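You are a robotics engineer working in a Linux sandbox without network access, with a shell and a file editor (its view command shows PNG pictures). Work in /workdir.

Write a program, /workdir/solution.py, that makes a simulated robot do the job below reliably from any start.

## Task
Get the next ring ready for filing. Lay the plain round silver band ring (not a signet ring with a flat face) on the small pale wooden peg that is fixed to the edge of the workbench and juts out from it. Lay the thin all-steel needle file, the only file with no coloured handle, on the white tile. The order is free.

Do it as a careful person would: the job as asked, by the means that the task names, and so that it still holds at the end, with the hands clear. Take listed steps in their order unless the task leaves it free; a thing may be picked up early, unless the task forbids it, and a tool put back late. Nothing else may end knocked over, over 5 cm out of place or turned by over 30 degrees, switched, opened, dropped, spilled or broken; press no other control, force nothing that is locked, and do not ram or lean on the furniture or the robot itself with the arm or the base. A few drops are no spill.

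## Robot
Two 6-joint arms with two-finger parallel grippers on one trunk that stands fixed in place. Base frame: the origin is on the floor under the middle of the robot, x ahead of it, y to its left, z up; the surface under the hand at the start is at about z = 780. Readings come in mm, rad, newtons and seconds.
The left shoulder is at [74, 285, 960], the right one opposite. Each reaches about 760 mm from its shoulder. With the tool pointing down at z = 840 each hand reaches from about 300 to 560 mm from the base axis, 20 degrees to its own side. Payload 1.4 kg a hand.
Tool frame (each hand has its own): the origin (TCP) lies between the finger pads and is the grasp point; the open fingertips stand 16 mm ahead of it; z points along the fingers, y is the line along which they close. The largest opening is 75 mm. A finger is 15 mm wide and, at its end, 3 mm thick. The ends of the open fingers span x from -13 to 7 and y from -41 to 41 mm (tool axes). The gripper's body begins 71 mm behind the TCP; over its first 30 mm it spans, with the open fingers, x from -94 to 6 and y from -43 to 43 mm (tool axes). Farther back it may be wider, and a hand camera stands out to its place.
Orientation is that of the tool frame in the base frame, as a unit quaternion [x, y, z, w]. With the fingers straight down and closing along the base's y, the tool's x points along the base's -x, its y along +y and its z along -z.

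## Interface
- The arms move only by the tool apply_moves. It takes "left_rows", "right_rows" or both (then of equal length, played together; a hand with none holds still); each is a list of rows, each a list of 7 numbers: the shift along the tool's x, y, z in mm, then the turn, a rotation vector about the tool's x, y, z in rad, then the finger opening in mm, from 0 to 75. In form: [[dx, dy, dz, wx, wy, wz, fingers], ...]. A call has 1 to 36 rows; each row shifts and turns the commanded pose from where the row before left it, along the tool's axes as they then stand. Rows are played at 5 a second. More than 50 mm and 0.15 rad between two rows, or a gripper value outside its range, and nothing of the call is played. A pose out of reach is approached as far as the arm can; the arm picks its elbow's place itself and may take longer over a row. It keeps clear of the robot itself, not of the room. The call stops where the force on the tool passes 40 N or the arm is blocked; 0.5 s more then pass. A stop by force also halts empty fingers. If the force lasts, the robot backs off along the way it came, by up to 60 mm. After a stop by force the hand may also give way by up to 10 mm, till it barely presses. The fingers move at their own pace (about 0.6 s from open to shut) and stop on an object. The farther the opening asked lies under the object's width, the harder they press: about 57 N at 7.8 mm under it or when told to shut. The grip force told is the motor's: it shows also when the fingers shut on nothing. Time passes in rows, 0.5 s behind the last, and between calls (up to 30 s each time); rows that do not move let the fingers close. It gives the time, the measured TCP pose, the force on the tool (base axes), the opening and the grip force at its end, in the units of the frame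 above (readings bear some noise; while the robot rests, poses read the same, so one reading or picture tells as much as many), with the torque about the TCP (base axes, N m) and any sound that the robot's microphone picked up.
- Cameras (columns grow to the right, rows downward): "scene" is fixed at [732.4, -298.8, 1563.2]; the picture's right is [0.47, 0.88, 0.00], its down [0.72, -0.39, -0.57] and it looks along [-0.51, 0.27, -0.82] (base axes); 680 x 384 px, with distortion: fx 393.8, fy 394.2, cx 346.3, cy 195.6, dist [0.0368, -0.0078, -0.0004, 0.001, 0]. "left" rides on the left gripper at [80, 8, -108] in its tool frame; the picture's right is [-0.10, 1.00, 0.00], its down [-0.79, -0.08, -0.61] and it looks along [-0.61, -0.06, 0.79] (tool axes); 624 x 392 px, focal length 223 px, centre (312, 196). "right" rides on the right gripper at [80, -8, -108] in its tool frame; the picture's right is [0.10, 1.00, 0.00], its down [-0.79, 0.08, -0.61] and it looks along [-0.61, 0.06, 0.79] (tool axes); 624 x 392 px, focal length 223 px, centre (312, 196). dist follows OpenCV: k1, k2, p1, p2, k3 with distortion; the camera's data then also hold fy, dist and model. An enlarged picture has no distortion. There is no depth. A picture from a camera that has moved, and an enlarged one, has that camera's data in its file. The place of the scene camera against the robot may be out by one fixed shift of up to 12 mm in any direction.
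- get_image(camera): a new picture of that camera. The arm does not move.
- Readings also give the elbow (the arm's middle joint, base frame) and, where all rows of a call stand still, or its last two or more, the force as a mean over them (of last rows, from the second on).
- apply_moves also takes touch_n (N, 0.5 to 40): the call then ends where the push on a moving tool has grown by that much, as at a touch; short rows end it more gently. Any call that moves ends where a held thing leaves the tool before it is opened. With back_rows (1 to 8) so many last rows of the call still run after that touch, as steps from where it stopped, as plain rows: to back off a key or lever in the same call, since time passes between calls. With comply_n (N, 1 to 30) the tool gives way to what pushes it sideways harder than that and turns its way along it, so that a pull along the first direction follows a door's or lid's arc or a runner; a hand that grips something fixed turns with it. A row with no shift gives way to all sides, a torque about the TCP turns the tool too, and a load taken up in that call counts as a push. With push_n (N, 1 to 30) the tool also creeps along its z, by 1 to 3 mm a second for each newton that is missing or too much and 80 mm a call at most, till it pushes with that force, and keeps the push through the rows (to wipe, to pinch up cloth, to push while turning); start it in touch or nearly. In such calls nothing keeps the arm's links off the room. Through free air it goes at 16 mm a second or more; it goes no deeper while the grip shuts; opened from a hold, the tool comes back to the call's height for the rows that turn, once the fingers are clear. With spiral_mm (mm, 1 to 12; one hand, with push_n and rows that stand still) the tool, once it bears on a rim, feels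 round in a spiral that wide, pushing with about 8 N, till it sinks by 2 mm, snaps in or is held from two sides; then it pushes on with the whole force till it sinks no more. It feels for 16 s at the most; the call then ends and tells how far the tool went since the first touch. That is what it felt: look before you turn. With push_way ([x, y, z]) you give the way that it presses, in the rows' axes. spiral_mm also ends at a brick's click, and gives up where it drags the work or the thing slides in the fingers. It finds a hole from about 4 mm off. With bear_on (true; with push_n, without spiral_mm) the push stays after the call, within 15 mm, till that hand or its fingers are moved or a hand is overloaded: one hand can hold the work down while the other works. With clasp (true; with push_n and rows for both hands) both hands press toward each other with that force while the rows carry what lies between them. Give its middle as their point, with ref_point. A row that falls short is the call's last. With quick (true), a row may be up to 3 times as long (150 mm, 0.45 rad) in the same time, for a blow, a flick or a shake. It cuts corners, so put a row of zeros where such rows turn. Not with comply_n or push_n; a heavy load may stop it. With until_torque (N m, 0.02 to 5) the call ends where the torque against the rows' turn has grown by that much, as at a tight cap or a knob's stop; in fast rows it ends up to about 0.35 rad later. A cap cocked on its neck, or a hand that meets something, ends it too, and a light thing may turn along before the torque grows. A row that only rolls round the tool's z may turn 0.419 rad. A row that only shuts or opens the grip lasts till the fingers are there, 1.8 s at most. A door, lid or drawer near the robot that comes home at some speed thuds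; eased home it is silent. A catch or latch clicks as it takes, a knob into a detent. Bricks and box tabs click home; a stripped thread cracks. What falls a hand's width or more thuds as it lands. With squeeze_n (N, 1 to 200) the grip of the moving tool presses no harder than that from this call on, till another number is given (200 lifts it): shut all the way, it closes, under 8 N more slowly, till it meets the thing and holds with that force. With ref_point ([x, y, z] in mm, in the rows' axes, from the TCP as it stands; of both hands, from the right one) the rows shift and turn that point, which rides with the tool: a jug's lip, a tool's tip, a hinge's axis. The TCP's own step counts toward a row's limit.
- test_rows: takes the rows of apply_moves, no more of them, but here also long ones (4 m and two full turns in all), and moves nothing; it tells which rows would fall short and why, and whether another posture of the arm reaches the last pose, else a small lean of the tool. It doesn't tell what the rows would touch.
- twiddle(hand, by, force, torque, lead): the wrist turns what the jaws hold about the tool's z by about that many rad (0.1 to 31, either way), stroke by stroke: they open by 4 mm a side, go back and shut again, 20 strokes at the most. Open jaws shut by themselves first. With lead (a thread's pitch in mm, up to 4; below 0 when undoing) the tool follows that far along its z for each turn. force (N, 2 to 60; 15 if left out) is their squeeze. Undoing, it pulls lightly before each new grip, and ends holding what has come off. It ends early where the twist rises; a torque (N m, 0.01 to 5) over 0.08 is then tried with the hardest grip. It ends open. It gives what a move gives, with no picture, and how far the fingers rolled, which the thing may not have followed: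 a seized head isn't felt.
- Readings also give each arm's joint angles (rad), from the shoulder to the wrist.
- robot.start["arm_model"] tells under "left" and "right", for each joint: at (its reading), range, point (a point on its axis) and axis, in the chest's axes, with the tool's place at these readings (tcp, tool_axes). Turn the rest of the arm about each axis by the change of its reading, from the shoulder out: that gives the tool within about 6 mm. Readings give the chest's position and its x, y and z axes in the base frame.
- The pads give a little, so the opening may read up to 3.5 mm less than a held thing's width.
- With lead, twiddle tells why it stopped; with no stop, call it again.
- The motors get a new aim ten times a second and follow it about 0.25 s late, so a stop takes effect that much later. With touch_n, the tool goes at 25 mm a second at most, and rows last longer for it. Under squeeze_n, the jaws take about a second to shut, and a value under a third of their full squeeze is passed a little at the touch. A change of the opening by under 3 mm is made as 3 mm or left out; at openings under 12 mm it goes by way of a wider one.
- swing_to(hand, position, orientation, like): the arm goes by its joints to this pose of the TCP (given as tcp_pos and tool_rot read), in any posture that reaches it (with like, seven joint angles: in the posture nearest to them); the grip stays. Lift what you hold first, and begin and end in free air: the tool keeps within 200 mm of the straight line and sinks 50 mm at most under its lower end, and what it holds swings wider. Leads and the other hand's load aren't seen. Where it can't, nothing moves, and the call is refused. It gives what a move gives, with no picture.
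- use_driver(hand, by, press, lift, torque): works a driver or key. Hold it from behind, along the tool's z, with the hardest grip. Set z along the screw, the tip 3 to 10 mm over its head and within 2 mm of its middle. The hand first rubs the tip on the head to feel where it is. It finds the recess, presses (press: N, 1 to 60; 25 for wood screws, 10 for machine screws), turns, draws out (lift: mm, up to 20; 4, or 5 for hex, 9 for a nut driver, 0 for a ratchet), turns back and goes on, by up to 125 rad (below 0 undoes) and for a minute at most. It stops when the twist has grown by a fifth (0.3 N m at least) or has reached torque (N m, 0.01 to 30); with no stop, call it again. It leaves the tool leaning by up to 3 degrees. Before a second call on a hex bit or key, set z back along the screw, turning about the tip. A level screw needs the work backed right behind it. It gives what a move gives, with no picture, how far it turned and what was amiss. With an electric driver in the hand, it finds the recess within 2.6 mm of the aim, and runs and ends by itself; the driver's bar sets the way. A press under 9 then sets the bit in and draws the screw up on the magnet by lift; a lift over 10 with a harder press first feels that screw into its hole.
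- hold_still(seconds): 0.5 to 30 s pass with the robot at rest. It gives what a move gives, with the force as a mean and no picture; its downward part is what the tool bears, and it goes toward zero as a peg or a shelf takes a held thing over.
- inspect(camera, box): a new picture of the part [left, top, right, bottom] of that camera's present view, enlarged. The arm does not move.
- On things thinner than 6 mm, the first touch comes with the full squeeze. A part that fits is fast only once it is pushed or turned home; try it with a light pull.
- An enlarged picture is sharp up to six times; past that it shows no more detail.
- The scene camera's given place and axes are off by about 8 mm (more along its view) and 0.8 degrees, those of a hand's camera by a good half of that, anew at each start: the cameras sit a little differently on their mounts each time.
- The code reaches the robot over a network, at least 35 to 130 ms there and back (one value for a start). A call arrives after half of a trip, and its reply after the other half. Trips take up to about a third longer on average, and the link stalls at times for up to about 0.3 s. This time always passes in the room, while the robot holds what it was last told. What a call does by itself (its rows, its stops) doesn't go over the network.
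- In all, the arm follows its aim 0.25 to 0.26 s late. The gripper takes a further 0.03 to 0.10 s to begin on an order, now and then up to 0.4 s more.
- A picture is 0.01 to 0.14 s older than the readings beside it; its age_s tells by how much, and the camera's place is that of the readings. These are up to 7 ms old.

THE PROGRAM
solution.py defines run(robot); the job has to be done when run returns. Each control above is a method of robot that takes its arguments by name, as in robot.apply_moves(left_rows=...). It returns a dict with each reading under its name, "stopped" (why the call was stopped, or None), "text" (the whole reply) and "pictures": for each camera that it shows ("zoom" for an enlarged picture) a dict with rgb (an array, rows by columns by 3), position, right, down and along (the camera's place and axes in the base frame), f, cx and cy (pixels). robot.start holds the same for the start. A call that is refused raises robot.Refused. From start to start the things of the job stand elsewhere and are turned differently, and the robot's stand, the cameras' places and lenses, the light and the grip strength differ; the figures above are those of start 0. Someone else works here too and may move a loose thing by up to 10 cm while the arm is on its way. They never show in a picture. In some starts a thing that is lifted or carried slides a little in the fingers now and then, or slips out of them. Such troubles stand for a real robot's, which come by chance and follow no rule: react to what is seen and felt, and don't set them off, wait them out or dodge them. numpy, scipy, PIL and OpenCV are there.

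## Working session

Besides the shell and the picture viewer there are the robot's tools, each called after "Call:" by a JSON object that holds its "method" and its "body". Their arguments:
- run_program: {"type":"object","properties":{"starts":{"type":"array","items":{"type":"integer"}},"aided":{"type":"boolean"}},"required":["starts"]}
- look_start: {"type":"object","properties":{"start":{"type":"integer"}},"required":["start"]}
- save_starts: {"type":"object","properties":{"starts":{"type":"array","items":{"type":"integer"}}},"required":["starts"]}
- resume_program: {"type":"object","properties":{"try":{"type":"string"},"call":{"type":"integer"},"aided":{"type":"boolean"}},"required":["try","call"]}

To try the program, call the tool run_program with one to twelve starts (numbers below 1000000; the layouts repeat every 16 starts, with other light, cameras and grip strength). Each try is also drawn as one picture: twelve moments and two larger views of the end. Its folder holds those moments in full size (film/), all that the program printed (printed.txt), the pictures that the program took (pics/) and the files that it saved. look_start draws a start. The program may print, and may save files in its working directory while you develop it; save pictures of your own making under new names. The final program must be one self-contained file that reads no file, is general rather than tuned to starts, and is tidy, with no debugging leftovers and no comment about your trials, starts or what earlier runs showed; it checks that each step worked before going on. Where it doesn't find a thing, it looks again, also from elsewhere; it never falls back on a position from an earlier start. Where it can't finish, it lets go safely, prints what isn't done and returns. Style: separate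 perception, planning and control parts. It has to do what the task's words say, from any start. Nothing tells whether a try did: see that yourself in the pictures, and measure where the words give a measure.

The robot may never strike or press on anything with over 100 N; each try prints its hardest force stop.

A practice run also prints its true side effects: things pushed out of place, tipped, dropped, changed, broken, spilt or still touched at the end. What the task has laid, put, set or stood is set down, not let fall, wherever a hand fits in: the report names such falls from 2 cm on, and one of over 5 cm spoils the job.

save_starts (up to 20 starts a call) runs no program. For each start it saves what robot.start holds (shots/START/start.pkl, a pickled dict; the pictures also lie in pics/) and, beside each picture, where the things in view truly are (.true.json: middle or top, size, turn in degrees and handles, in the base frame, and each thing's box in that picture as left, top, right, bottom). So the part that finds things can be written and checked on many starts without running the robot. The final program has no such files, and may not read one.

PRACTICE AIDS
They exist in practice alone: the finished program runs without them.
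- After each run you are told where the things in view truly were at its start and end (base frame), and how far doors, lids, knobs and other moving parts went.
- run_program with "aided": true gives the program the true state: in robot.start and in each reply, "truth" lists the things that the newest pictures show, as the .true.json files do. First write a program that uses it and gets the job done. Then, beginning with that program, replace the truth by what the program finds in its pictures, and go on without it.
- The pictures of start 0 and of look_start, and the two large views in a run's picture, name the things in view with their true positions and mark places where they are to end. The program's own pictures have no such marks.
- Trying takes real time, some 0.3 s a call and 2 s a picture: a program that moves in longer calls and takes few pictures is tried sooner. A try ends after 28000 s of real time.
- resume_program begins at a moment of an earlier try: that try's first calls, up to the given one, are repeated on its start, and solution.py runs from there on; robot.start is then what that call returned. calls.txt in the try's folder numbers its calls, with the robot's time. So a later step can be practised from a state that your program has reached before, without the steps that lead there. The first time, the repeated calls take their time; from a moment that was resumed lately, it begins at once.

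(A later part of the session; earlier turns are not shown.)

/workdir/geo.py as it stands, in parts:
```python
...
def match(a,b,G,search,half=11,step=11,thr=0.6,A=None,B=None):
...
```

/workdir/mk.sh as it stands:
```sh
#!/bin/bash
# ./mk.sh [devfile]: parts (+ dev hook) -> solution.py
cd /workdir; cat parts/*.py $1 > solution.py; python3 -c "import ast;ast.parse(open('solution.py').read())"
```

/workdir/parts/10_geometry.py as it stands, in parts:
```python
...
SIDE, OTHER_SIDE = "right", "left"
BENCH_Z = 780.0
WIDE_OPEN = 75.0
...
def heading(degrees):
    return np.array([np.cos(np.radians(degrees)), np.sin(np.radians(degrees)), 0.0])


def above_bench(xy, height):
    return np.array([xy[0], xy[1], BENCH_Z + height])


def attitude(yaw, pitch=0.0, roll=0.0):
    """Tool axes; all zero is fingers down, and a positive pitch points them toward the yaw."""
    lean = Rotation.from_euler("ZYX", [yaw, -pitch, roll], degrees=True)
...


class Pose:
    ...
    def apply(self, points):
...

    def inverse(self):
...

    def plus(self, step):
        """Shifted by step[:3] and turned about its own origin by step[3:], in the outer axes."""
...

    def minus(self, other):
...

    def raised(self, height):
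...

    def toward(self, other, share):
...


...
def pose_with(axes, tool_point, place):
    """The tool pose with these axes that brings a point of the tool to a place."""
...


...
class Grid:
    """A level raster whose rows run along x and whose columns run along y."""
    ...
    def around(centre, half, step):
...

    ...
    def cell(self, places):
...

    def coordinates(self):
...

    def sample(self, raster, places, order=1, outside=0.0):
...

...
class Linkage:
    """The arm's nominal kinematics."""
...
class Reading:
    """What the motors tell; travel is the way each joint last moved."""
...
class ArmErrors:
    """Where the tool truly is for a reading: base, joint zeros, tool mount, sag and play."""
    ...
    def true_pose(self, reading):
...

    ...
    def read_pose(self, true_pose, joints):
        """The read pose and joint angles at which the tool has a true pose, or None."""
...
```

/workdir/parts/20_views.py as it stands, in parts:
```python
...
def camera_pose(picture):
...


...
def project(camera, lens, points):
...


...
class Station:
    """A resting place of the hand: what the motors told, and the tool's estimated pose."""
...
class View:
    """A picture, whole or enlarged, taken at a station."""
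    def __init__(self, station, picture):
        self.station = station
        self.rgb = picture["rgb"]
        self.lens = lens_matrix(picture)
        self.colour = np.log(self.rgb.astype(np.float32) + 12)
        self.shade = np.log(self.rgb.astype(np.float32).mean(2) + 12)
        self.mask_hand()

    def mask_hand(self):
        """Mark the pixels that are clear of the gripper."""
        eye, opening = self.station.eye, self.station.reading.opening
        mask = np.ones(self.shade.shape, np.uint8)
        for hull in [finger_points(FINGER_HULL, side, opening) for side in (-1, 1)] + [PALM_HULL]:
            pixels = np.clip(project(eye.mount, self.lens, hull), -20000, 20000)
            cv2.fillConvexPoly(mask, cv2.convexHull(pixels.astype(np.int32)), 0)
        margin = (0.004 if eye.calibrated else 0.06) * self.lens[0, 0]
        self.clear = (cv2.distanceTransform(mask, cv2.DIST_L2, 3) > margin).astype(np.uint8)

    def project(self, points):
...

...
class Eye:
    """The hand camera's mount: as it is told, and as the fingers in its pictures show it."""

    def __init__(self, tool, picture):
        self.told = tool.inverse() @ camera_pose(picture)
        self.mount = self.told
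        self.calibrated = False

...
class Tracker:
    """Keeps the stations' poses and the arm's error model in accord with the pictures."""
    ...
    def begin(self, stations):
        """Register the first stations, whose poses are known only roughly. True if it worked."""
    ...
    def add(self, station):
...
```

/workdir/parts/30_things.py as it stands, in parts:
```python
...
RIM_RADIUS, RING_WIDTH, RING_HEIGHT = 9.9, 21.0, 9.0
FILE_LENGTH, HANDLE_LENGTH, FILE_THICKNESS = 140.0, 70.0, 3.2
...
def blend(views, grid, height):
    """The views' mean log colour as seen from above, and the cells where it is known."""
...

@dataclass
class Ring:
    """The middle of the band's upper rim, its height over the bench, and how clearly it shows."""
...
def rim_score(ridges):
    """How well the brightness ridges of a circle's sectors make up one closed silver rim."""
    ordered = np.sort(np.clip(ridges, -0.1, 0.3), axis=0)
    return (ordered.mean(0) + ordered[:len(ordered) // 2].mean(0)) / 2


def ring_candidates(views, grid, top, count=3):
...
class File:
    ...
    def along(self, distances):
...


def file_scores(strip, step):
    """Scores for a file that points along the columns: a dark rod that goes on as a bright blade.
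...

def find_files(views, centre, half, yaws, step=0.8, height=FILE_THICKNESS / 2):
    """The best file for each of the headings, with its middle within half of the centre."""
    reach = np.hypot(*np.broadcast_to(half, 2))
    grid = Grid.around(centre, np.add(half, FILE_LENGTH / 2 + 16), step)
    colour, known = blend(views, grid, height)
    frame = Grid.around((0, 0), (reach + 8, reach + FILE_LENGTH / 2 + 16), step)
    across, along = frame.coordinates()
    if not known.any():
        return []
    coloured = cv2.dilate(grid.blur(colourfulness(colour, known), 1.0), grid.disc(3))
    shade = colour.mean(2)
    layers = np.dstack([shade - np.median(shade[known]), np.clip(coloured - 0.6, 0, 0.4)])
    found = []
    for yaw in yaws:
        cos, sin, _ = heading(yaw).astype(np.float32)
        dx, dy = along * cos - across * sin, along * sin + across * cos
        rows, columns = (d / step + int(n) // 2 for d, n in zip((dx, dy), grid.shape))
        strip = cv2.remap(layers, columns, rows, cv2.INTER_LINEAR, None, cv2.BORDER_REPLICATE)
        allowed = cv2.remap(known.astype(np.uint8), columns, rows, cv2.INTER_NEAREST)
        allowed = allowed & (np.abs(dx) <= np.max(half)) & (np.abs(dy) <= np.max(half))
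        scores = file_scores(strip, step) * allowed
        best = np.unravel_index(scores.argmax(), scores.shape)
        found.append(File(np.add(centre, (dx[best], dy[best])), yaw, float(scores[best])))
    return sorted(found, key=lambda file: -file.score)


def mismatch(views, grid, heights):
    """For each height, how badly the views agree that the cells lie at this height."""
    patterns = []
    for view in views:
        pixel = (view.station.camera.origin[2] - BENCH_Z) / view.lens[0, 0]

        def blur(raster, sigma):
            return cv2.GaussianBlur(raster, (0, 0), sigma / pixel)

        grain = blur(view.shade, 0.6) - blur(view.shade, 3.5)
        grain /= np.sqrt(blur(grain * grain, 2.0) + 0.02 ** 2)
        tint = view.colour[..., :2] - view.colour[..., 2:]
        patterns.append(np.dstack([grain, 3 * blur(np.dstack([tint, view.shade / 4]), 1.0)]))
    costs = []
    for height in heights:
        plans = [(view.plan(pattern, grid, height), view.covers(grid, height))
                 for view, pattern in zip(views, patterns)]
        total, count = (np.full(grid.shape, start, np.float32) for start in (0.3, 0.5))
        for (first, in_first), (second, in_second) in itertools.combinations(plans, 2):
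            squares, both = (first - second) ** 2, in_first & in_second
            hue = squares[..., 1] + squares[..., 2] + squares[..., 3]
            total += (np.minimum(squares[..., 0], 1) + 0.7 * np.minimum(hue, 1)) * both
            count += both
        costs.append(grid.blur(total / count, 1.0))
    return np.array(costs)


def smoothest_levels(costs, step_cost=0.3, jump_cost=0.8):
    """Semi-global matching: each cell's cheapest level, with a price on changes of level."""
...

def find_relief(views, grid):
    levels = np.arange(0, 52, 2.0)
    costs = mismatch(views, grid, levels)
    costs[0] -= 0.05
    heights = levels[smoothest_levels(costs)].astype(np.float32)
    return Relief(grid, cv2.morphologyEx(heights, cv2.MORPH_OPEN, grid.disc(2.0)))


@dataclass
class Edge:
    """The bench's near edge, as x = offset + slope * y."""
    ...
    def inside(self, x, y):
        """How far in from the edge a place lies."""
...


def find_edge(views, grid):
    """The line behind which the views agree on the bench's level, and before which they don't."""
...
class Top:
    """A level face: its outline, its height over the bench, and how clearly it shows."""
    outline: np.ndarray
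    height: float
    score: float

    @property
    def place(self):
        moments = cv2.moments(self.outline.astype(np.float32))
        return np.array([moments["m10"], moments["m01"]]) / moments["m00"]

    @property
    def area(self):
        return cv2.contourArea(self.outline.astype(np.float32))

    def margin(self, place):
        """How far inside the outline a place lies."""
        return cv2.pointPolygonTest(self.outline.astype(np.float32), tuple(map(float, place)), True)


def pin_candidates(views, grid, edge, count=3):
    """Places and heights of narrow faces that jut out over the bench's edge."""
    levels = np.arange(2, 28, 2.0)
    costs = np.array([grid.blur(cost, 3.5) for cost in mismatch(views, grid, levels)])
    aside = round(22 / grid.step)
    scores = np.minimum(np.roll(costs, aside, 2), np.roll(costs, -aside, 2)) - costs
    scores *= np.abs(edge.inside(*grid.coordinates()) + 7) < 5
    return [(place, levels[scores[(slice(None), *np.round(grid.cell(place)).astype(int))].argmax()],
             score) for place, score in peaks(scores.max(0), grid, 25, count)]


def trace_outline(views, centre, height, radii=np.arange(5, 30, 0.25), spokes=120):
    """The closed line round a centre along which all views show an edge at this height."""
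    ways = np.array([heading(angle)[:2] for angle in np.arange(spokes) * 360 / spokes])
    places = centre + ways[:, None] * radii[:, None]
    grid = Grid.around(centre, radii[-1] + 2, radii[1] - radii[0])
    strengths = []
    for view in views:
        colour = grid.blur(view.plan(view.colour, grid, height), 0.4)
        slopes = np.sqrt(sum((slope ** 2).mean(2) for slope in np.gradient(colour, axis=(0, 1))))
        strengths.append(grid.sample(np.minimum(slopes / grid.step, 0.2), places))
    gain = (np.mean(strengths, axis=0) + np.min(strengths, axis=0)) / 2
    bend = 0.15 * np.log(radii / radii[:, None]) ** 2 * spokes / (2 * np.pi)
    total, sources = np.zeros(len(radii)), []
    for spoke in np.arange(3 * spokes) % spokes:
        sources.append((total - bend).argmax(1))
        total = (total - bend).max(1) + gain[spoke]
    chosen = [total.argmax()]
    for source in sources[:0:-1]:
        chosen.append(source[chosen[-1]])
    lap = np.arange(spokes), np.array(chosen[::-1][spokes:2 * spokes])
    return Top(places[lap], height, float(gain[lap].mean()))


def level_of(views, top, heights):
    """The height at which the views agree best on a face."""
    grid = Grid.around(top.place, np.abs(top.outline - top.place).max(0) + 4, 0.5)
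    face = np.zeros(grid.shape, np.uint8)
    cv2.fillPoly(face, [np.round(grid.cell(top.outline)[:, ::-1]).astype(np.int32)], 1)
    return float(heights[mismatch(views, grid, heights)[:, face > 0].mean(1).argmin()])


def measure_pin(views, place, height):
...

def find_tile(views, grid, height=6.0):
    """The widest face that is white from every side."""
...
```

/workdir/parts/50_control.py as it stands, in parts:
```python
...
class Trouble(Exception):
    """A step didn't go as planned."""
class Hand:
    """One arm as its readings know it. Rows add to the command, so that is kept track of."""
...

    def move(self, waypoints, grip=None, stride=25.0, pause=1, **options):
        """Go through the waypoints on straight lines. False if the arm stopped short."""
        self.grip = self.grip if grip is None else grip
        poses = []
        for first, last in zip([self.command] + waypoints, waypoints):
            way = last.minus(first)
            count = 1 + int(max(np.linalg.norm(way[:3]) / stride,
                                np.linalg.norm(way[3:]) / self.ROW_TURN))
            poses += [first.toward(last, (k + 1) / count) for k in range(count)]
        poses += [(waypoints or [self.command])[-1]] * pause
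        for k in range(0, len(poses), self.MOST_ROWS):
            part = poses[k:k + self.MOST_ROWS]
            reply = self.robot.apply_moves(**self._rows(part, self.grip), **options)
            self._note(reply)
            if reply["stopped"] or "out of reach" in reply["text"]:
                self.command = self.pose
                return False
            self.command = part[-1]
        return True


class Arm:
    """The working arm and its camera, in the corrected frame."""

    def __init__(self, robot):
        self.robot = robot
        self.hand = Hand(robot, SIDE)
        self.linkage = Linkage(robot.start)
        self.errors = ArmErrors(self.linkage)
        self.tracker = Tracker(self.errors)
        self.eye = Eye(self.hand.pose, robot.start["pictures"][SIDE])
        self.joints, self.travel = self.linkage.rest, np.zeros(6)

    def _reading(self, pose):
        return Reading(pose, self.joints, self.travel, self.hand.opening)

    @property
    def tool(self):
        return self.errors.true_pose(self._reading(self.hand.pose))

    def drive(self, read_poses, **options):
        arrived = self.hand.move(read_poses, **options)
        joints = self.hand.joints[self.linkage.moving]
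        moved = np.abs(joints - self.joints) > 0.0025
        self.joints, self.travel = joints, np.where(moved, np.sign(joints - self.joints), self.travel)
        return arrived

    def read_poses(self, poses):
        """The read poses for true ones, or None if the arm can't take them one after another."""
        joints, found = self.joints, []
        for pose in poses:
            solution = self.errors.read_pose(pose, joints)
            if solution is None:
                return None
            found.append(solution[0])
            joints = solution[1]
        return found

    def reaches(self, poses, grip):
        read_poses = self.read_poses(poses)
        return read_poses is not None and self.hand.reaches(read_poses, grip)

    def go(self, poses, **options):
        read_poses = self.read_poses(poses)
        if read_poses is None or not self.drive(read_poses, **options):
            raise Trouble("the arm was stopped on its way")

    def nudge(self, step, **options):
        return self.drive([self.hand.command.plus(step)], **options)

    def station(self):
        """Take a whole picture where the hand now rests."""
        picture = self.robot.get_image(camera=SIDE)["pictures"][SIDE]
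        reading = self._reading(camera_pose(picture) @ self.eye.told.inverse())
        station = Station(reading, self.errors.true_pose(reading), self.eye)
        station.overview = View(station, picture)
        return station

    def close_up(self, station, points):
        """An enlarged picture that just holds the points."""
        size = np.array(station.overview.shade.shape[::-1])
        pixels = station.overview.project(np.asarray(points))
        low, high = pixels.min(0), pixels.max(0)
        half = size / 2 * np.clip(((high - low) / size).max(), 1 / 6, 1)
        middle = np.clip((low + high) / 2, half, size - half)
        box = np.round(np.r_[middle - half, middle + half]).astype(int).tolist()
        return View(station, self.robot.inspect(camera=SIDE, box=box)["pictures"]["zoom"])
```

View /workdir/v/a.png

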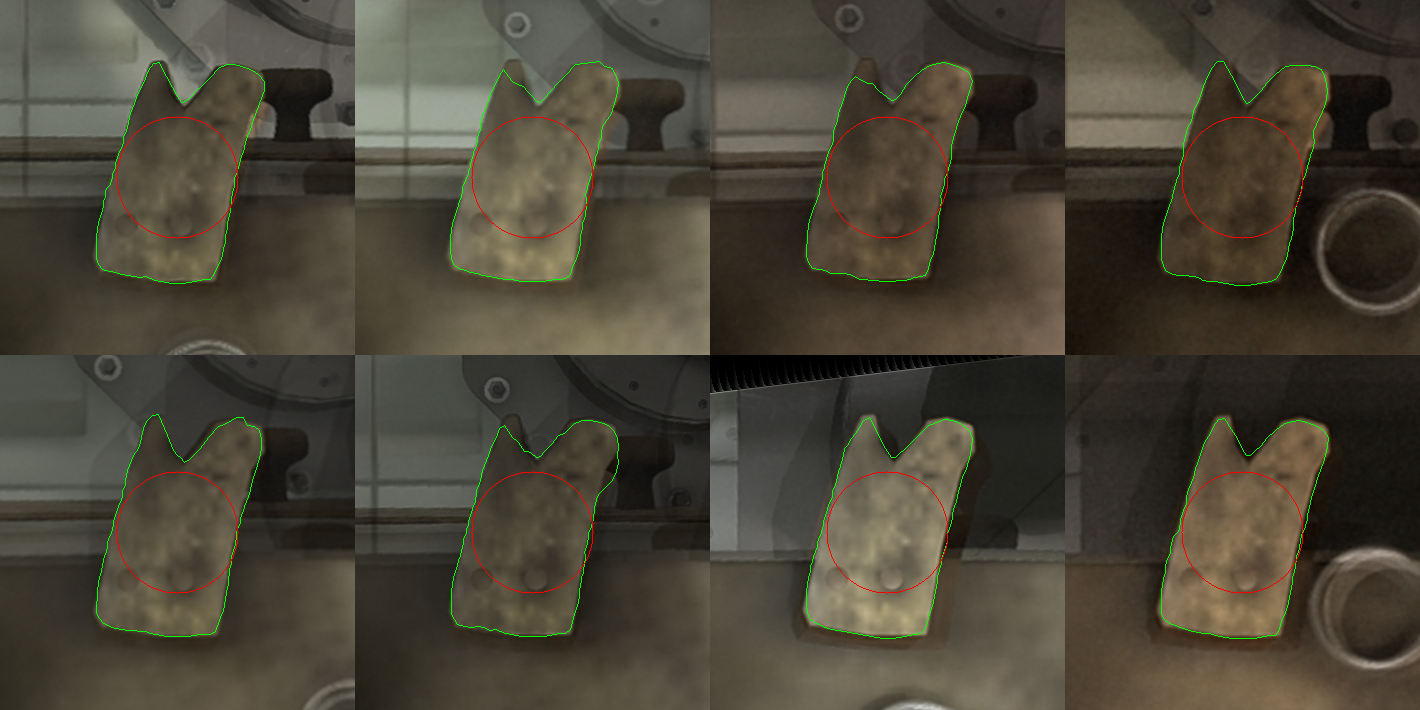

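```bash
cd /workdir
python3 - <<'E'
s=open('/workdir/parts/20_views.py').read()
s=s.replace('''        self.colour = np.log(self.rgb.astype(np.float32) + 12)
''','').replace('''    def mask_hand(self):''','''    @property
    def colour(self):
        return cv2.LUT(self.rgb, np.log(np.arange(256, dtype=np.float32) + 12))

    def mask_hand(self):''')
s=s.replace('''    def __init__(self, tool, picture):
        self.told = tool.inverse() @ camera_pose(picture)
        self.mount = self.told
''','''    def __init__(self, tools, pictures):
        mounts = [tool.inverse() @ camera_pose(picture) for tool, picture in zip(tools, pictures)]
        self.told = mounts[0].plus(np.mean([mount.minus(mounts[0]) for mount in mounts], axis=0))
        self.mount = self.told
''')
open('/workdir/parts/20_views.py','w').write(s)

s=open('/workdir/parts/30_things.py').read()
s=s.replace("np.sort(np.clip(ridges, -0.1, 0.3), axis=0)","np.sort(0.4 * np.tanh(np.maximum(ridges, -0.1) / 0.4), axis=0)")
s=s.replace('''@dataclass
class File:''','''def measure_ring(views, place, tops, reach=6.0):
    """The best ring near a place, with its rim at one of the heights."""
    grid = Grid.around(place, RIM_RADIUS + 4 + reach, 0.25)
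    return max((ring_candidates(views, grid, top, 1)[0] for top in tops),
               key=lambda ring: ring.score)


@dataclass
class File:''')
s=s.replace('''def find_files(views, centre, half, yaws, step=0.8, height=FILE_THICKNESS / 2):
    """The best file for each of the headings, with its middle within half of the centre."""
    reach = np.hypot(*np.broadcast_to(half, 2))
    grid = Grid.around(centre, np.add(half, FILE_LENGTH / 2 + 16), step)
    colour, known = blend(views, grid, height)
''','''def file_candidates(views, centre, reach, yaws, step, base=0.0):
    """The best file for each of the headings, with its middle within reach of the centre."""
    grid = Grid.around(centre, reach + FILE_LENGTH / 2 + 16, step)
    colour, known = blend(views, grid, base + FILE_THICKNESS / 2)
''').replace('''        allowed = allowed & (np.abs(dx) <= np.max(half)) & (np.abs(dy) <= np.max(half))
        scores = file_scores(strip, step) * allowed
''','''        scores = file_scores(strip, step) * allowed * (np.hypot(across, along) <= reach)
''').replace("float(scores[best])))\n    return sorted(found, key=lambda file: -file.score)\n",'''float(scores[best])))
    return sorted(found, key=lambda file: -file.score)


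def measure_file(views, guess, base=0.0, reach=8.0, swing=4.0):
    yaws = guess.yaw + np.arange(-swing, swing + 0.1, 0.5)
    return (file_candidates(views, guess.place, reach, yaws, 0.4, base) or [None])[0]


def find_files(views, centre, reach, count=3):
    """The likeliest files that lie apart from each other."""
    distinct = []
    for file in file_candidates(views, centre, reach, np.arange(0, 360, 1.5), 1.0):
        if all(np.linalg.norm(file.place - other.place) > 20 for other in distinct):
            distinct.append(file)
    files = (measure_file(views, file, swing=1.5) for file in distinct[:2 * count])
    return sorted(filter(None, files), key=lambda file: -file.score)[:count]
''')
s=s.replace('''    scores = np.minimum(np.roll(costs, aside, 2), np.roll(costs, -aside, 2)) - costs
''','''    beside = np.pad(costs, ((0, 0), (0, 0), (aside, aside)))
    scores = np.minimum(beside[..., :-2 * aside], beside[..., 2 * aside:]) - costs
''').replace("np.minimum(slopes / grid.step, 0.2)","0.3 * np.tanh(slopes / grid.step / 0.3)")
s=s.replace('''    @property
    def area(self):''','''    def cells(self, grid):
        mask = np.zeros(grid.shape, np.uint8)
        return cv2.fillPoly(mask, [np.round(grid.cell(self.outline)[:, ::-1]).astype(np.int32)], 1)

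    @property
    def area(self):''').replace('''    face = np.zeros(grid.shape, np.uint8)
    cv2.fillPoly(face, [np.round(grid.cell(top.outline)[:, ::-1]).astype(np.int32)], 1)
    return float(heights[mismatch(views, grid, heights)[:, face > 0].mean(1).argmin()])
''','''    return float(heights[mismatch(views, grid, heights)[:, top.cells(grid) > 0].mean(1).argmin()])
''')
a=s.index('@dataclass\nclass Relief');b=s.index('@dataclass\nclass Edge')
s=s[:a]+'''def find_relief(views, grid):
    """How high things stand over the bench in each cell."""
    levels = np.arange(0, 52, 2.0)
    costs = mismatch(views, grid, levels)
    costs[0] -= 0.05
    heights = levels[smoothest_levels(costs)].astype(np.float32)
    return cv2.morphologyEx(heights, cv2.MORPH_OPEN, grid.disc(2.0))


'''+s[b:]
s=s.replace('''        tint = view.colour[..., :2] - view.colour[..., 2:]
''','''        colour = view.colour
        tint = colour[..., :2] - colour[..., 2:]
''')
open('/workdir/parts/30_things.py','w').write(s)
E
cat > parts/40_planning.py <<'E'
# ======================================================================================
# Planning
# ======================================================================================

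TIP_CORNERS = np.array([(-5.5, 0.0, 15.0), (6.0, 0.0, 15.0)])
CAMERA_PLACE = np.array([80.0, -8.0, -108.0])
SHOULDER = np.array([74.0, -285.0])
CHEST_FRONT, CHEST_TOP, CAMERA_ROOM = 160.0, 915.0, 28.0
TRAVEL_Z = BENCH_Z + 90


def fingertip_pose(place, height, yaw, pitch):
    """The pose with the fingertips' lower part over a place, and their lowest corner this high."""
    axes = attitude(yaw, pitch)
    low, high = sorted(TIP_CORNERS @ axes.T, key=lambda corner: corner[2])
    return Pose(axes, above_bench(place, height) - np.r_[(0.75 * low + 0.25 * high)[:2], low[2]])


def hand_points(opening):
    """Points on the underside of the fingers and of the gripper's body, in the tool frame."""
    corners = np.array([(6.0, -30.0), (6.0, 15.0), (-5.5, 15.0), (-75.0, -64.0)])
    x, z = np.vstack([np.linspace(a, b, int(np.linalg.norm(b - a) / 1.5))
                      for a, b in zip(corners, corners[1:])]).T
    thickness = np.interp(z, (-54, -9, 15), (24, 7, 3))
    fingers = [np.c_[x, side * (opening / 2 + share * thickness), z]
               for side in (-1, 1) for share in (0, 0.5, 1)]
    body = itertools.product(np.linspace(-94, 6, 15), np.linspace(-44, 44, 15), [-71])
    return np.vstack(fingers + [list(body)])


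def camera_is_free(pose):
    """The arm keeps itself off the robot's chest, but not its camera."""
    x, _, z = pose.apply(CAMERA_PLACE)
    return np.hypot(max(x - CHEST_FRONT, 0), max(z - CHEST_TOP, 0)) > CAMERA_ROOM


def between(waypoints, stride=12.0, angle=0.1):
    """Poses along the straight lines through the waypoints, without the first."""
    poses = []
    for first, last in zip(waypoints, waypoints[1:]):
        way = last.minus(first)
        count = 1 + int(max(np.linalg.norm(way[:3]) / stride, np.linalg.norm(way[3:]) / angle))
        poses += [first.toward(last, (k + 1) / count) for k in range(count)]
    return poses


def route(start, goal):
    """Waypoints for the empty hand: up, across above everything, and down."""
    first, last = (pose.raised(max(TRAVEL_Z - pose.origin[2], 0)) for pose in (start, goal))
    return [first, last, goal]


def viewpoints(place):
    """Sets of poses that show a place from left and right, the steepest views first."""
    bearing = np.degrees(np.arctan2(*(place - SHOULDER)[::-1]))
    for pitch, yaw in itertools.product((-25, -15, -5, 5, 15, 25), (bearing / 3, bearing)):
        axes = attitude(yaw, pitch)
        camera = axes @ CAMERA_PLACE
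        drop = TRAVEL_Z + camera[2] - BENCH_Z
        foot = place - heading(yaw)[:2] * drop * np.tan(np.radians(pitch + 20))
        feet = (foot + heading(yaw + 90)[:2] * aside for aside in (-45, 0, 45))
        yield [Pose(axes, [max(x, CHEST_FRONT + 55) - camera[0], y - camera[1], TRAVEL_Z])
               for x, y in feet]


class Clutter:
    """What stands on the bench, apart from the thing that is being moved."""

    MARGINS, WEIGHTS = (0, 2, 4), (3.0, 1.0, 0.3)

    def __init__(self, grid, relief, edge, pin, ring, file, moved):
        x, y = grid.coordinates()
        heights = relief * (edge.inside(x, y) > 3)
        shapes = {"pin": (pin.cells(grid), pin.height)}
        if ring:
            disc = np.hypot(x - ring.place[0], y - ring.place[1]) < RING_WIDTH / 2
            shapes["ring"] = (disc.astype(np.uint8), ring.top)
        if file:
            ends = np.round(grid.cell(file.along(np.array([-0.5, 0.5]) * FILE_LENGTH))).astype(int)
            rod = cv2.line(np.zeros(grid.shape, np.uint8), *ends[:, ::-1].tolist(), 1)
            shapes["file"] = (cv2.dilate(rod, grid.disc(2)), FILE_THICKNESS + 0.5)
        for cells, _ in shapes.values():
            heights[cv2.dilate(cells, grid.disc(6)) > 0] = 0
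        for name, (cells, height) in shapes.items():
            if name != moved:
                heights = np.maximum(heights, cells * np.float32(height))
        self.grid = grid
        self.layers = [cv2.dilate(np.where(heights > 0, heights + margin, heights),
                                  grid.disc(margin)) for margin in self.MARGINS]

    def conflict(self, poses, points):
        """How deep the tool's points come into things, or near them; zero if they stay clear."""
        places = np.vstack([pose.apply(points) for pose in poses])
        heights = np.maximum(places[:, 2] - BENCH_Z, 0)
        return sum(weight * max((self.grid.sample(layer, places) - heights).max(), 0)
                   for weight, layer in zip(self.WEIGHTS, self.layers))


@dataclass
class Hold:
    """A way to stand over a thing, to take it or to leave it."""
    pose: Pose
    yaw: float
    pitch: float
    opening: float
    cost: float


RING_TIP_HEIGHT, FILE_GRIP = 1.8, -12.0


def holds(clutter, options, shut):
    """The options (place, height, yaw, pitch, opening, cost) as holds, the freest first."""
    found = []
    for place, height, yaw, pitch, opening, cost in options:
        pose = fingertip_pose(place, height, yaw, pitch)
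        if camera_is_free(pose):
            cost += clutter.conflict([pose], np.vstack([hand_points(opening), hand_points(shut)]))
            found.append(Hold(pose, yaw, pitch, opening, cost))
    return sorted(found, key=lambda hold: hold.cost)


def ring_holds(clutter, place, base, pitches, openings):
    """Fingers round the band's outside. They lean back, which keeps the camera off the chest."""
    return holds(clutter, [(place, base + RING_TIP_HEIGHT, yaw, pitch, opening,
                            abs(yaw - 25) / 40 + (pitch + 25) / 5 + (openings[0] - opening) / 5)
                           for yaw in range(-60, 111, 10) for pitch in pitches
                           for opening in openings], RING_WIDTH)


def file_holds(clutter, file, base):
    """Fingers across the handle near the file's middle. They lean out, as far places need."""
    options = []
    for end, offset, pitch, opening in itertools.product((0, 180), (0, -10, 22), (22, 28), (20, 14)):
        yaw = (file.yaw + end + 150) % 360 - 150
        cost = abs(yaw - 20) / 60 + abs(offset) / 10 + (pitch - 22) / 4 + (20 - opening) / 6
        options.append((file.along(FILE_GRIP + offset), base, yaw, pitch, opening, cost))
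    return holds(clutter, options, FILE_THICKNESS)


def tile_holds(clutter, tile, ahead, pitch):
    """Holds that lay a file, whose middle is ahead of the fingers, along the tile."""
    options = []
    for yaw in range(-60, 91, 10):
        way = heading(yaw)[:2]
        support = min(next(d for d in itertools.count() if tile.margin(tile.place + d * end) < 6)
                      for end in (way, -way))
        options.append((tile.place - ahead * way, tile.height, yaw, pitch, 24,
                        abs(yaw - 15) / 20 - support / 10))
    return holds(clutter, options, FILE_THICKNESS)


def carries(clutter, start, goal, load, lowest, by_way_of=None):
    """Paths for a held thing from start to just over the goal, the lowest free one first."""
    points = np.vstack([hand_points(RING_WIDTH)[::3], load])
    found = []
    for rise, (turn_from, turn_to) in itertools.product(
            np.arange(lowest, 47, 7), ((0, 1), (0.3, 1), (0, 0.4), (0.3, 0.7), (0.6, 1))):
        first = start.raised(rise)
        last = goal.raised(first.origin[2] - goal.origin[2])
        turned = last if by_way_of is None else Pose(last.axes, last.origin + by_way_of)
        path = [first, Pose(first.axes, first.toward(turned, turn_from).origin),
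                Pose(last.axes, first.toward(turned, turn_to).origin), turned]
        poses = between(path, 5.0, 0.05) + between([turned, last], 5.0)
        if all(camera_is_free(pose) for pose in poses):
            found.append((clutter.conflict(poses, points) + rise / 20, path))
    return [path for _, path in sorted(found, key=lambda pair: pair[0])]


E
python3 - <<'E'
s=open('/workdir/parts/50_control.py').read()
a=s.index('    def move(self, waypoints');b=s.index('        for k in range(0, len(poses)')
s=s[:a]+'''    def move(self, waypoints, grip=None, stride=25.0, pause=2, **options):
        """Go through the waypoints on straight lines. False if the arm stopped short."""
        self.grip = self.grip if grip is None else grip
        waypoints = [self.command] + waypoints
        poses = between(waypoints, stride, self.ROW_TURN) + waypoints[-1:] * pause
'''+s[b:]
a=s.index('class Arm:')
s=s[:a]+'''class Arm:
    """The working arm and its camera, in the corrected frame."""

    def __init__(self, robot):
        self.robot = robot
        self.hand = Hand(robot, SIDE)
        self.linkage = Linkage(robot.start)
        self.errors = ArmErrors(self.linkage)
        self.tracker = Tracker(self.errors)
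        self.eye = None
        self.joints, self.travel = self.linkage.rest, np.zeros(6)
        self.residual = np.zeros(6)

    def _reading(self, pose):
        return Reading(pose, self.joints, self.travel, self.hand.opening)

    def _picture(self):
        return self.robot.get_image(camera=SIDE)["pictures"][SIDE]

    def _station(self, reading, picture):
        reading.pose = camera_pose(picture) @ self.eye.told.inverse()
        station = Station(reading, self.errors.true_pose(reading), self.eye)
        station.overview = View(station, picture)
        return station

    @property
    def tool(self):
        return self.errors.true_pose(self._reading(self.hand.pose)).plus(self.residual)

    def drive(self, read_poses, **options):
        arrived = self.hand.move(read_poses, **options)
        joints = self.hand.joints[self.linkage.moving]
        change, self.joints = joints - self.joints, joints
        self.travel = np.where(np.abs(change) > 0.0025, np.sign(change), self.travel)
        return arrived

    def calibrate(self, read_poses):
        """Look from each pose, and find camera and arm errors. The views, or None if it failed."""
        readings, pictures = [], []
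        for pose in read_poses:
            self.drive([pose], grip=WIDE_OPEN)
            readings.append(self._reading(self.hand.pose))
            pictures.append(self._picture())
        self.eye = Eye([reading.pose for reading in readings], pictures)
        self.errors.values = self.errors.MEAN.copy()
        stations = [self._station(*shot) for shot in zip(readings, pictures)]
        views = [station.overview for station in stations]
        if not self.eye.calibrate(views):
            return None
        for view in views:
            view.mask_hand()
        return views if self.tracker.begin(stations) else None

    def look(self):
        """Take a whole picture where the hand rests, and learn from it where the hand is."""
        station = self._station(self._reading(self.hand.pose), self._picture())
        self.tracker.add(station)
        self.residual = station.tool.minus(self.errors.true_pose(station.reading))
        return station.overview

    def close_up(self, overview, place, radius, height=0.0):
        """An enlarged picture of the surroundings of a place, from where the overview was taken."""
        size = np.array(overview.shade.shape[::-1])
        pixels = overview.project([above_bench(place, height) + radius * heading(angle)
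                                   for angle in range(0, 360, 30)])
        low, high = pixels.min(0), pixels.max(0)
        half = size / 2 * np.clip(((high - low) / size).max(), 1 / 6, 1)
        middle = np.clip((low + high) / 2, half, size - half)
        box = np.round(np.r_[middle - half, middle + half]).astype(int).tolist()
        return View(overview.station, self.robot.inspect(camera=SIDE, box=box)["pictures"]["zoom"])

    def _read_poses(self, poses):
        """The read poses for true ones, or None if the arm can't take them one after another."""
        joints, found = self.joints, []
        for pose in poses:
            solution = self.errors.read_pose(pose.plus(-self.residual), joints)
            if solution is None:
                return None
            found.append(solution[0])
            joints = solution[1]
        return found

    def reaches(self, poses, grip=WIDE_OPEN):
        read_poses = self._read_poses(poses)
        return read_poses is not None and self.hand.reaches(read_poses, grip)

    def can_hold(self, hold):
        """Whether the hand gets to a hold, with some room for corrections."""
        room = [hold.pose.plus(np.array([x, 0, -5, 0, 0, 0])) for x in (-5, 5)]
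        return self.reaches(route(self.tool, hold.pose) + room, hold.opening)

    def go(self, poses, **options):
        read_poses = self._read_poses(poses)
        if read_poses is None or not self.drive(read_poses, **options):
            raise Trouble("the arm stopped short")

    def travel_to(self, pose, grip=WIDE_OPEN):
        """Take the empty hand to a pose. The fingers change only when they are clear."""
        first, *others = route(self.tool, pose)
        if self.tool.origin[2] < TRAVEL_Z - 15:
            self.go([first], pause=0)
        self.go(others, grip=grip)

    def nudge(self, step, **options):
        if not self.drive([self.hand.command.plus(step)], **{"stride": 6.0, "pause": 3, **options}):
            raise Trouble("the arm stopped short")

    def settle(self, pose, tolerance=0.8, rounds=5):
        """Work off what the soft joints leave of the way to a pose. The miss that remains."""
        for k in range(rounds):
            miss = pose.minus(self.tool)
            near = np.linalg.norm(miss[:3]) < tolerance and np.linalg.norm(miss[3:]) < 0.015
            strained = np.linalg.norm(self.hand.command.minus(self.hand.pose)[:3]) > 14
            if near or strained:
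                break
            self.nudge(miss * (1.0 if k == 0 else 0.8))
        return np.linalg.norm(pose.minus(self.tool)[:3])

    def touch_down(self, pose):
        """Come down on a pose where something should bear the hand, till it does so lightly."""
        stalls = 0
        for _ in range(16):
            miss = pose.minus(self.tool)
            if miss[2] > 6:
                raise Trouble("nothing is there to bear the hand")
            self.nudge(np.r_[0.6 * miss[:2], np.clip(miss[2] + 2, -6, -2), 0.5 * miss[3:]])
            stalls = stalls + 1 if pose.minus(self.tool)[2] - miss[2] < 0.7 else 0
            if stalls >= (2 if miss[2] > -2.5 else 3):
                return -pose.minus(self.tool)[2]
        raise Trouble("the hand didn't come to rest")

    def set_grip(self, opening, **options):
        self.drive([], grip=opening, pause=6, **options)


'''
open('/workdir/parts/50_control.py','w').write(s)
E
cat > parts/60_job.py <<'E'
# ======================================================================================
# The job
# ======================================================================================

def poses_of(table):
    return [Pose(attitude(yaw, pitch), place) for place, yaw, pitch in table]


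PARKED = Pose(attitude(0), (300, 300, 960))
NEAR_SWEEP = poses_of([((300, -220, 900), 0, -25), ((300, -150, 900), 0, -25),
                       ((300, -80, 900), 0, -25), ((260, -120, 870), 30, -25),
                       ((260, -180, 870), 0, -25)])
FAR_SWEEP = poses_of([((370, -220, 880), 0, -10), ((370, -90, 880), 15, -10),
                      ((450, -90, 890), 20, 5), ((450, -220, 890), 0, 5),
                      ((520, -180, 880), 0, 18), ((520, -100, 880), 20, 20)])
WIDE_SWEEP = poses_of([((480, 0, 900), 30, 20), ((370, 30, 900), 40, 0), ((270, 10, 900), 45, -15),
                       ((280, -330, 900), 0, -25), ((280, -430, 900), -20, -20),
                       ((400, -430, 900), -20, 0), ((490, -350, 900), -10, 15)])
BENCH = Grid.around((430, -180), (270, 330), 1.0)
RING_SEEN, FILE_SEEN, PIN_SEEN = 0.17, 0.2, 0.25
ATTEMPTS = 6


class Job:
    def __init__(self, robot):
        self.robot, self.arm = robot, Arm(robot)
        self.edge = self.pin = self.tile = self.ring = self.file = None
        self.relief = None

    # ---- Looking

    def sweep(self, poses):
        views = []
        for pose in poses:
            if self.arm.reaches(route(self.arm.tool, pose)):
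                self.arm.travel_to(pose)
                views.append(self.arm.look())
        return views

    def look_round(self, place, radius, height=0.0):
        """Whole and enlarged views of a place from several sides."""
        for poses in viewpoints(place):
            poses.sort(key=lambda pose: pose.origin[1], reverse=self.arm.tool.origin[1] > place[1])
            if self.arm.reaches(route(self.arm.tool, poses[0]) + poses[1:]):
                wide, close = [], []
                for pose in poses:
                    self.arm.travel_to(pose)
                    wide.append(self.arm.look())
                    close.append(self.arm.close_up(wide[-1], place, radius, height))
                return wide, close
        return [], []

    def sightings(self, views, place):
        """Ever wider looks for a thing: views at hand, its last place, the whole bench."""
        if views:
            yield views
        if place is not None:
            yield self.look_round(place, 130)[0]
        views = self.sweep(NEAR_SWEEP + FAR_SWEEP)
        yield views
        yield views + self.sweep(WIDE_SWEEP)

    def survey(self):
        Hand(self.robot, OTHER_SIDE).move([PARKED])
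        for shift in ((0, 0, 0), (-10, 35, 0), (0, -35, -10)):
            near = self.arm.calibrate([pose.plus(np.r_[shift, 0, 0, 0]) for pose in NEAR_SWEEP])
            if near:
                break
        else:
            raise Trouble("the camera couldn't be calibrated")
        views = near + self.sweep(FAR_SWEEP)
        self.edge = find_edge(near, Grid.around((240, -150), (75, 180), 1.0))
        self.relief = find_relief(views, BENCH)
        self.ring = self.guess_rings(views)[0]
        self.file = (self.guess_files(views) or [None])[0]
        self.tile = find_tile(views, BENCH)
        self.locate_pin(near)

    def locate_pin(self, views):
        strip = Grid.around((self.edge.offset - 150 * self.edge.slope, -150), (50, 260), 1.0)
        for views in self.sightings(views, None):
            for place, height, score in pin_candidates(views, strip, self.edge):
                close = self.look_round(place, 45, height)[1] if score > PIN_SEEN else []
                pin = measure_pin(close, place, height) if close else None
                LOG("pin", place, height, score, pin and (pin.place, pin.height, pin.area, pin.score))
                if pin and 350 < pin.area < 1800 and pin.margin(pin.place) > 7:
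                    self.pin = pin
                    return
        raise Trouble("the bench pin wasn't found")

    def base_at(self, place):
        """How high over the bench a thing lies at this place."""
        return max([top.height for top in (self.pin, self.tile) if top and top.margin(place) > 0],
                   default=0.0)

    def guess_rings(self, views):
        grid = Grid(BENCH.corner, tuple(2 * n for n in BENCH.shape), 0.5)
        rings = ring_candidates(views, grid, RING_HEIGHT)
        for top in filter(None, (self.pin, self.tile)):
            rings += ring_candidates(views, Grid.around(top.place, 60, 0.5),
                                     top.height + RING_HEIGHT, 1)
        LOG("ring guesses", [(r.place, r.top, round(r.score, 2)) for r in rings])
        return sorted(rings, key=lambda ring: -ring.score)[:3]

    def guess_files(self, views):
        files = find_files(views, (400, -170), 330)
        LOG("file guesses", [(f.place, f.yaw, round(f.score, 2)) for f in files])
        return [file for file in files if self.edge.inside(*file.place) > -10]

    def locate_ring(self):
        """Measure the ring where it was last seen, or else find it anew. Returns close views."""
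        def confirm(guess):
            wide, close = self.look_round(guess.place, 50, guess.top)
            if close:
                ring = measure_ring(close, guess.place, guess.top + np.arange(-4, 4.1, 1.0))
                LOG("ring", ring)
                if ring.score > RING_SEEN:
                    self.ring = ring
                    return wide, close
            return wide, None

        wide, close = confirm(self.ring) if self.ring else ([], None)
        if close:
            return close
        for views in self.sightings(wide, None):
            for guess in self.guess_rings(views):
                close = confirm(guess)[1] if guess.score > 0.6 * RING_SEEN else None
                if close:
                    return close
        raise Trouble("the ring wasn't found")

    def locate_file(self):
        """Measure the file where it was last seen, or else find it anew. Returns close views."""
        def confirm(guess):
            base = self.base_at(guess.place)
            wide, close = self.look_round(guess.place, 85, base)
            file = measure_file(close, guess, base, reach=15, swing=10) if close else None
            LOG("file", file)
            if file and file.score > FILE_SEEN:
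                self.file = file
                return wide, close
            return wide, None

        wide, close = confirm(self.file) if self.file else ([], None)
        if close:
            return close
        for views in self.sightings(wide, None):
            for guess in self.guess_files(views):
                close = confirm(guess)[1] if guess.score > FILE_SEEN else None
                if close:
                    return close
        raise Trouble("the all-steel file wasn't found")

    def clutter(self, moved, close, place):
        """What is in the way: from the survey, and from close views around the place."""
        patch = Grid.around(np.round(place), 40, 1.0)
        row, column = np.round(BENCH.cell(patch.corner)).astype(int)
        cells = np.ix_(np.clip(row + np.arange(patch.shape[0]), 0, BENCH.shape[0] - 1),
                       np.clip(column + np.arange(patch.shape[1]), 0, BENCH.shape[1] - 1))
        self.relief[cells] = find_relief(close, patch)
        return Clutter(BENCH, self.relief, self.edge, self.pin, self.ring, self.file, moved)

    def first_reachable(self, options):
        return next((hold for hold in options[:60] if self.arm.can_hold(hold)), None)

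    def carry(self, paths):
        path = next((path for path in paths if self.arm.reaches(path, 0)), None)
        if path is None:
            raise Trouble("no way to carry it was found")
        LOG("carry", [p.origin for p in path])
        self.arm.go(path[:1], stride=8.0, pause=0)
        self.arm.go(path[1:], stride=15.0)

    # ---- The ring

    def ring_is_on_pin(self):
        return (np.linalg.norm(self.ring.place - self.pin.place) < 4
                and abs(self.ring.top - RING_HEIGHT - self.pin.height) < 3)

    def plan_ring(self, clutter):
        base = self.base_at(self.ring.place)
        for pitch in (-25, -15, -5):
            take = self.first_reachable(
                ring_holds(clutter, self.ring.place, base, [pitch], (33, 29, 26)))
            leave = take and self.first_reachable(
                ring_holds(clutter, self.pin.place, self.pin.height, [pitch], (42, 34)))
            if leave:
                return take, leave
        raise Trouble("the ring can't be reached")

    def sight_ring(self, place, top, reach):
        view = self.arm.close_up(self.arm.look(), place, RIM_RADIUS + 6 + reach, top)
        ring = measure_ring([view], place, [top], reach)
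        LOG("sight ring", ring, ring.place - place)
        return ring if ring.score > RING_SEEN else None

    def take_ring(self, hold):
        arm, pose = self.arm, hold.pose
        arm.travel_to(pose.raised(35), hold.opening)
        for height in (13, 0):
            ring = self.sight_ring(self.ring.place, self.ring.top, 8)
            if ring is None or np.linalg.norm(ring.place - self.ring.place) > 4:
                raise Trouble("the ring has been moved")
            pose = pose.plus(np.r_[ring.place - self.ring.place, 0, 0, 0, 0])
            self.ring = ring
            miss = arm.settle(pose.raised(height))
            LOG("settled", height, pose.raised(height).minus(arm.tool)[:3])
        if miss > 3.5:
            raise Trouble("the fingers didn't get round the ring")
        arm.set_grip(0, squeeze_n=25)
        LOG("grip", arm.hand.opening, pose.minus(arm.tool)[:3])
        if not RING_WIDTH - 4.5 < arm.hand.opening < RING_WIDTH + 2:
            arm.set_grip(hold.opening)
            raise Trouble("the fingers missed the ring")

    def move_ring(self, close):
        arm = self.arm
        clutter = self.clutter("ring", close, self.ring.place)
        take, leave = self.plan_ring(clutter)
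        LOG("holds", [(h.yaw, h.pitch, h.opening, round(h.cost, 1)) for h in (take, leave)])
        self.take_ring(take)
        base = self.base_at(self.ring.place)
        foot = arm.tool.inverse().apply(above_bench(self.ring.place, base))
        foot[1] = 0
        band = foot + np.array([RING_WIDTH / 2 * heading(a) for a in range(0, 360, 20)]) @ arm.tool.axes
        self.carry(carries(clutter, arm.tool, leave.pose, band, max(self.pin.height + 8 - base, 8),
                           by_way_of=None if base else np.array([22.0, 0, 0])))
        goal = above_bench(self.pin.place, self.pin.height)
        arm.settle(pose_with(leave.pose.axes, foot, goal).raised(8), tolerance=1.5)
        rim = arm.tool.apply(foot) + [0, 0, RING_HEIGHT]
        held = self.sight_ring(rim[:2], rim[2] - BENCH_Z, 8)
        if held:
            foot = arm.tool.inverse().apply(np.r_[held.place, rim[2] - RING_HEIGHT])
        pose = pose_with(leave.pose.axes, foot, goal)
        LOG("touch", arm.touch_down(pose), pose.minus(arm.tool)[:3], arm.hand.force)
        arm.set_grip(leave.opening, squeeze_n=200)
        arm.nudge(np.r_[0, 0, 25, 0, 0, 0])
        self.ring = Ring(self.pin.place, self.pin.height + RING_HEIGHT, 0.0)

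    # ---- The file

    def file_is_on_tile(self):
        return self.tile.margin(self.file.place) > 0.6 * self.tile.margin(self.tile.place)

    def plan_file(self, clutter):
        for take in file_holds(clutter, self.file, self.base_at(self.file.place)):
            if self.arm.can_hold(take):
                grip = take.pose.apply(TIP_CORNERS[1] * 0.75 + TIP_CORNERS[0] * 0.25)[:2]
                ahead = (self.file.place - grip) @ heading(take.yaw)[:2]
                leave = self.first_reachable(tile_holds(clutter, self.tile, ahead, take.pitch))
                if leave:
                    return take, leave
        raise Trouble("the file can't be reached")

    def take_file(self, hold):
        arm, pose = self.arm, hold.pose
        base = self.base_at(self.file.place)
        arm.travel_to(pose.raised(50), hold.opening)
        for height in (14, None):
            view = arm.close_up(arm.look(), self.file.place, 80, base)
            file = measure_file([view], self.file, base)
            LOG("sight file", file, file and file.place - self.file.place)
            if height:
                arm.settle(pose.raised(height))
        LOG("touch", arm.touch_down(pose), pose.minus(arm.tool)[:3], arm.hand.force)
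        arm.set_grip(0, squeeze_n=30)
        LOG("grip", arm.hand.opening, pose.minus(arm.tool)[:3])

    def move_file(self, close):
        arm = self.arm
        clutter = self.clutter("file", close, self.file.place)
        take, leave = self.plan_file(clutter)
        LOG("holds", [(h.yaw, h.pitch, h.opening, round(h.cost, 1)) for h in (take, leave)])
        self.take_file(take)
        base = self.base_at(self.file.place)
        rod = [above_bench(place, base)
               for place in self.file.along(np.linspace(-0.5, 0.5, 50) * FILE_LENGTH)]
        self.carry(carries(clutter, arm.tool, leave.pose, arm.tool.inverse().apply(rod), 25))
        view = arm.look()
        arm.close_up(view, self.tile.place, 80, 20)
        LOG("over tile", arm.hand.opening)
        arm.settle(leave.pose.raised(12), tolerance=2)
        LOG("touch", arm.touch_down(leave.pose), leave.pose.minus(arm.tool)[:3], arm.hand.force)
        arm.set_grip(leave.opening, squeeze_n=200)
        arm.nudge(np.r_[0, 0, 30, 0, 0, 0])
        facing = 180 * round((self.file.yaw - take.yaw) / 180)
        self.file = File(self.tile.place, leave.yaw + facing, 0.0)

    # ---- Both

    def bring(self, locate, is_there, move):
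        for _ in range(ATTEMPTS):
            close = locate()
            if is_there():
                return
            try:
                move(close)
            except Trouble as trouble:
                LOG("trouble", trouble)
                self.arm.set_grip(max(self.arm.hand.grip, 30))
        raise Trouble("it didn't work")

    def do(self):
        self.survey()
        LOG("tile", self.tile.place, self.tile.area)
        self.bring(self.locate_ring, self.ring_is_on_pin, self.move_ring)
        self.bring(self.locate_file, self.file_is_on_tile, self.move_file)


def run(robot):
    Job(robot).do()
E
cat > exp/hook.py <<'E'


import pickle,time,traceback,re
np.set_printoptions(precision=1,suppress=True,linewidth=200)
_L=[];_V=[];_R=[None]
def LOG(*a):
    t=' '.join(str(x) for x in a);t=re.sub(r'np\.float\d+|array','',t);t=re.sub(r'(\d\.\d{3})\d+',r'\1',t)
    _L.append('[%.0f c%d v%d] %s'%(_R[0].t,len(_R[0].calls),len(_V),t))
class Rec:
    def __init__(s,robot):
        s.r=robot;s.start=robot.start;s.Refused=robot.Refused;s.calls=[];s.t=0
    def __getattr__(s,name):
        f=getattr(s.r,name)
        def g(**kw):
            d=f(**kw);s.t=d.get('time',s.t);s.calls.append((name,kw,{k:v for k,v in d.items() if k!='pictures'}))
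            if name=='apply_moves' and (d['stopped'] or 'out of reach' in d['text'] or 'sound' in d['text'] or 'heard' in d['text']): LOG('!!',d['stopped'],[l for l in d['text'].split('\n') if not re.match(r'(left|right|chest|time)',l)])
            return d
        return g
_vi=View.__init__
def _vinit(s,*a): _vi(s,*a);_V.append(s)
View.__init__=_vinit
_run=run
_ji=Job.__init__;_J=[]
def _jinit(s,*a): _ji(s,*a);_J.append(s)
Job.__init__=_jinit
def run(robot):
    _L.clear();_V.clear();_J.clear();r=_R[0]=Rec(robot);t0=time.process_time()
    try: _run(r)
    except Exception: LOG(traceback.format_exc());print(traceback.format_exc()[-300:])
    LOG('cpu',time.process_time()-t0)
    open('log.txt','w').write('\n'.join(_L)+'\n')
    out={}
    for t,v in enumerate(_V):
        st=v.station
        out[t]=dict(rgb=v.rgb,lens=v.lens,tool=(st.tool.axes,st.tool.origin),mount=(st.eye.mount.axes,st.eye.mount.origin),opening=st.reading.opening,read=(st.reading.pose.axes,st.reading.pose.origin))
    j=_J[0];ex={k:(dict(vars(v)) if hasattr(v,'__dict__') else v) for k,v in vars(j).items() if k in('pin','tile','ring','file','edge','relief')}
    pickle.dump(dict(views=out,extra=ex),open('views.pkl','wb'))
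    pickle.dump(dict(start={k:v for k,v in r.start.items() if k!='pictures'},calls=r.calls),open('calls.pkl','wb'))
E
./mk.sh exp/hook.py; df -h /workdir | tail -1
```

```text
/dev/vda        252G  2.3G   79G   3% /
```

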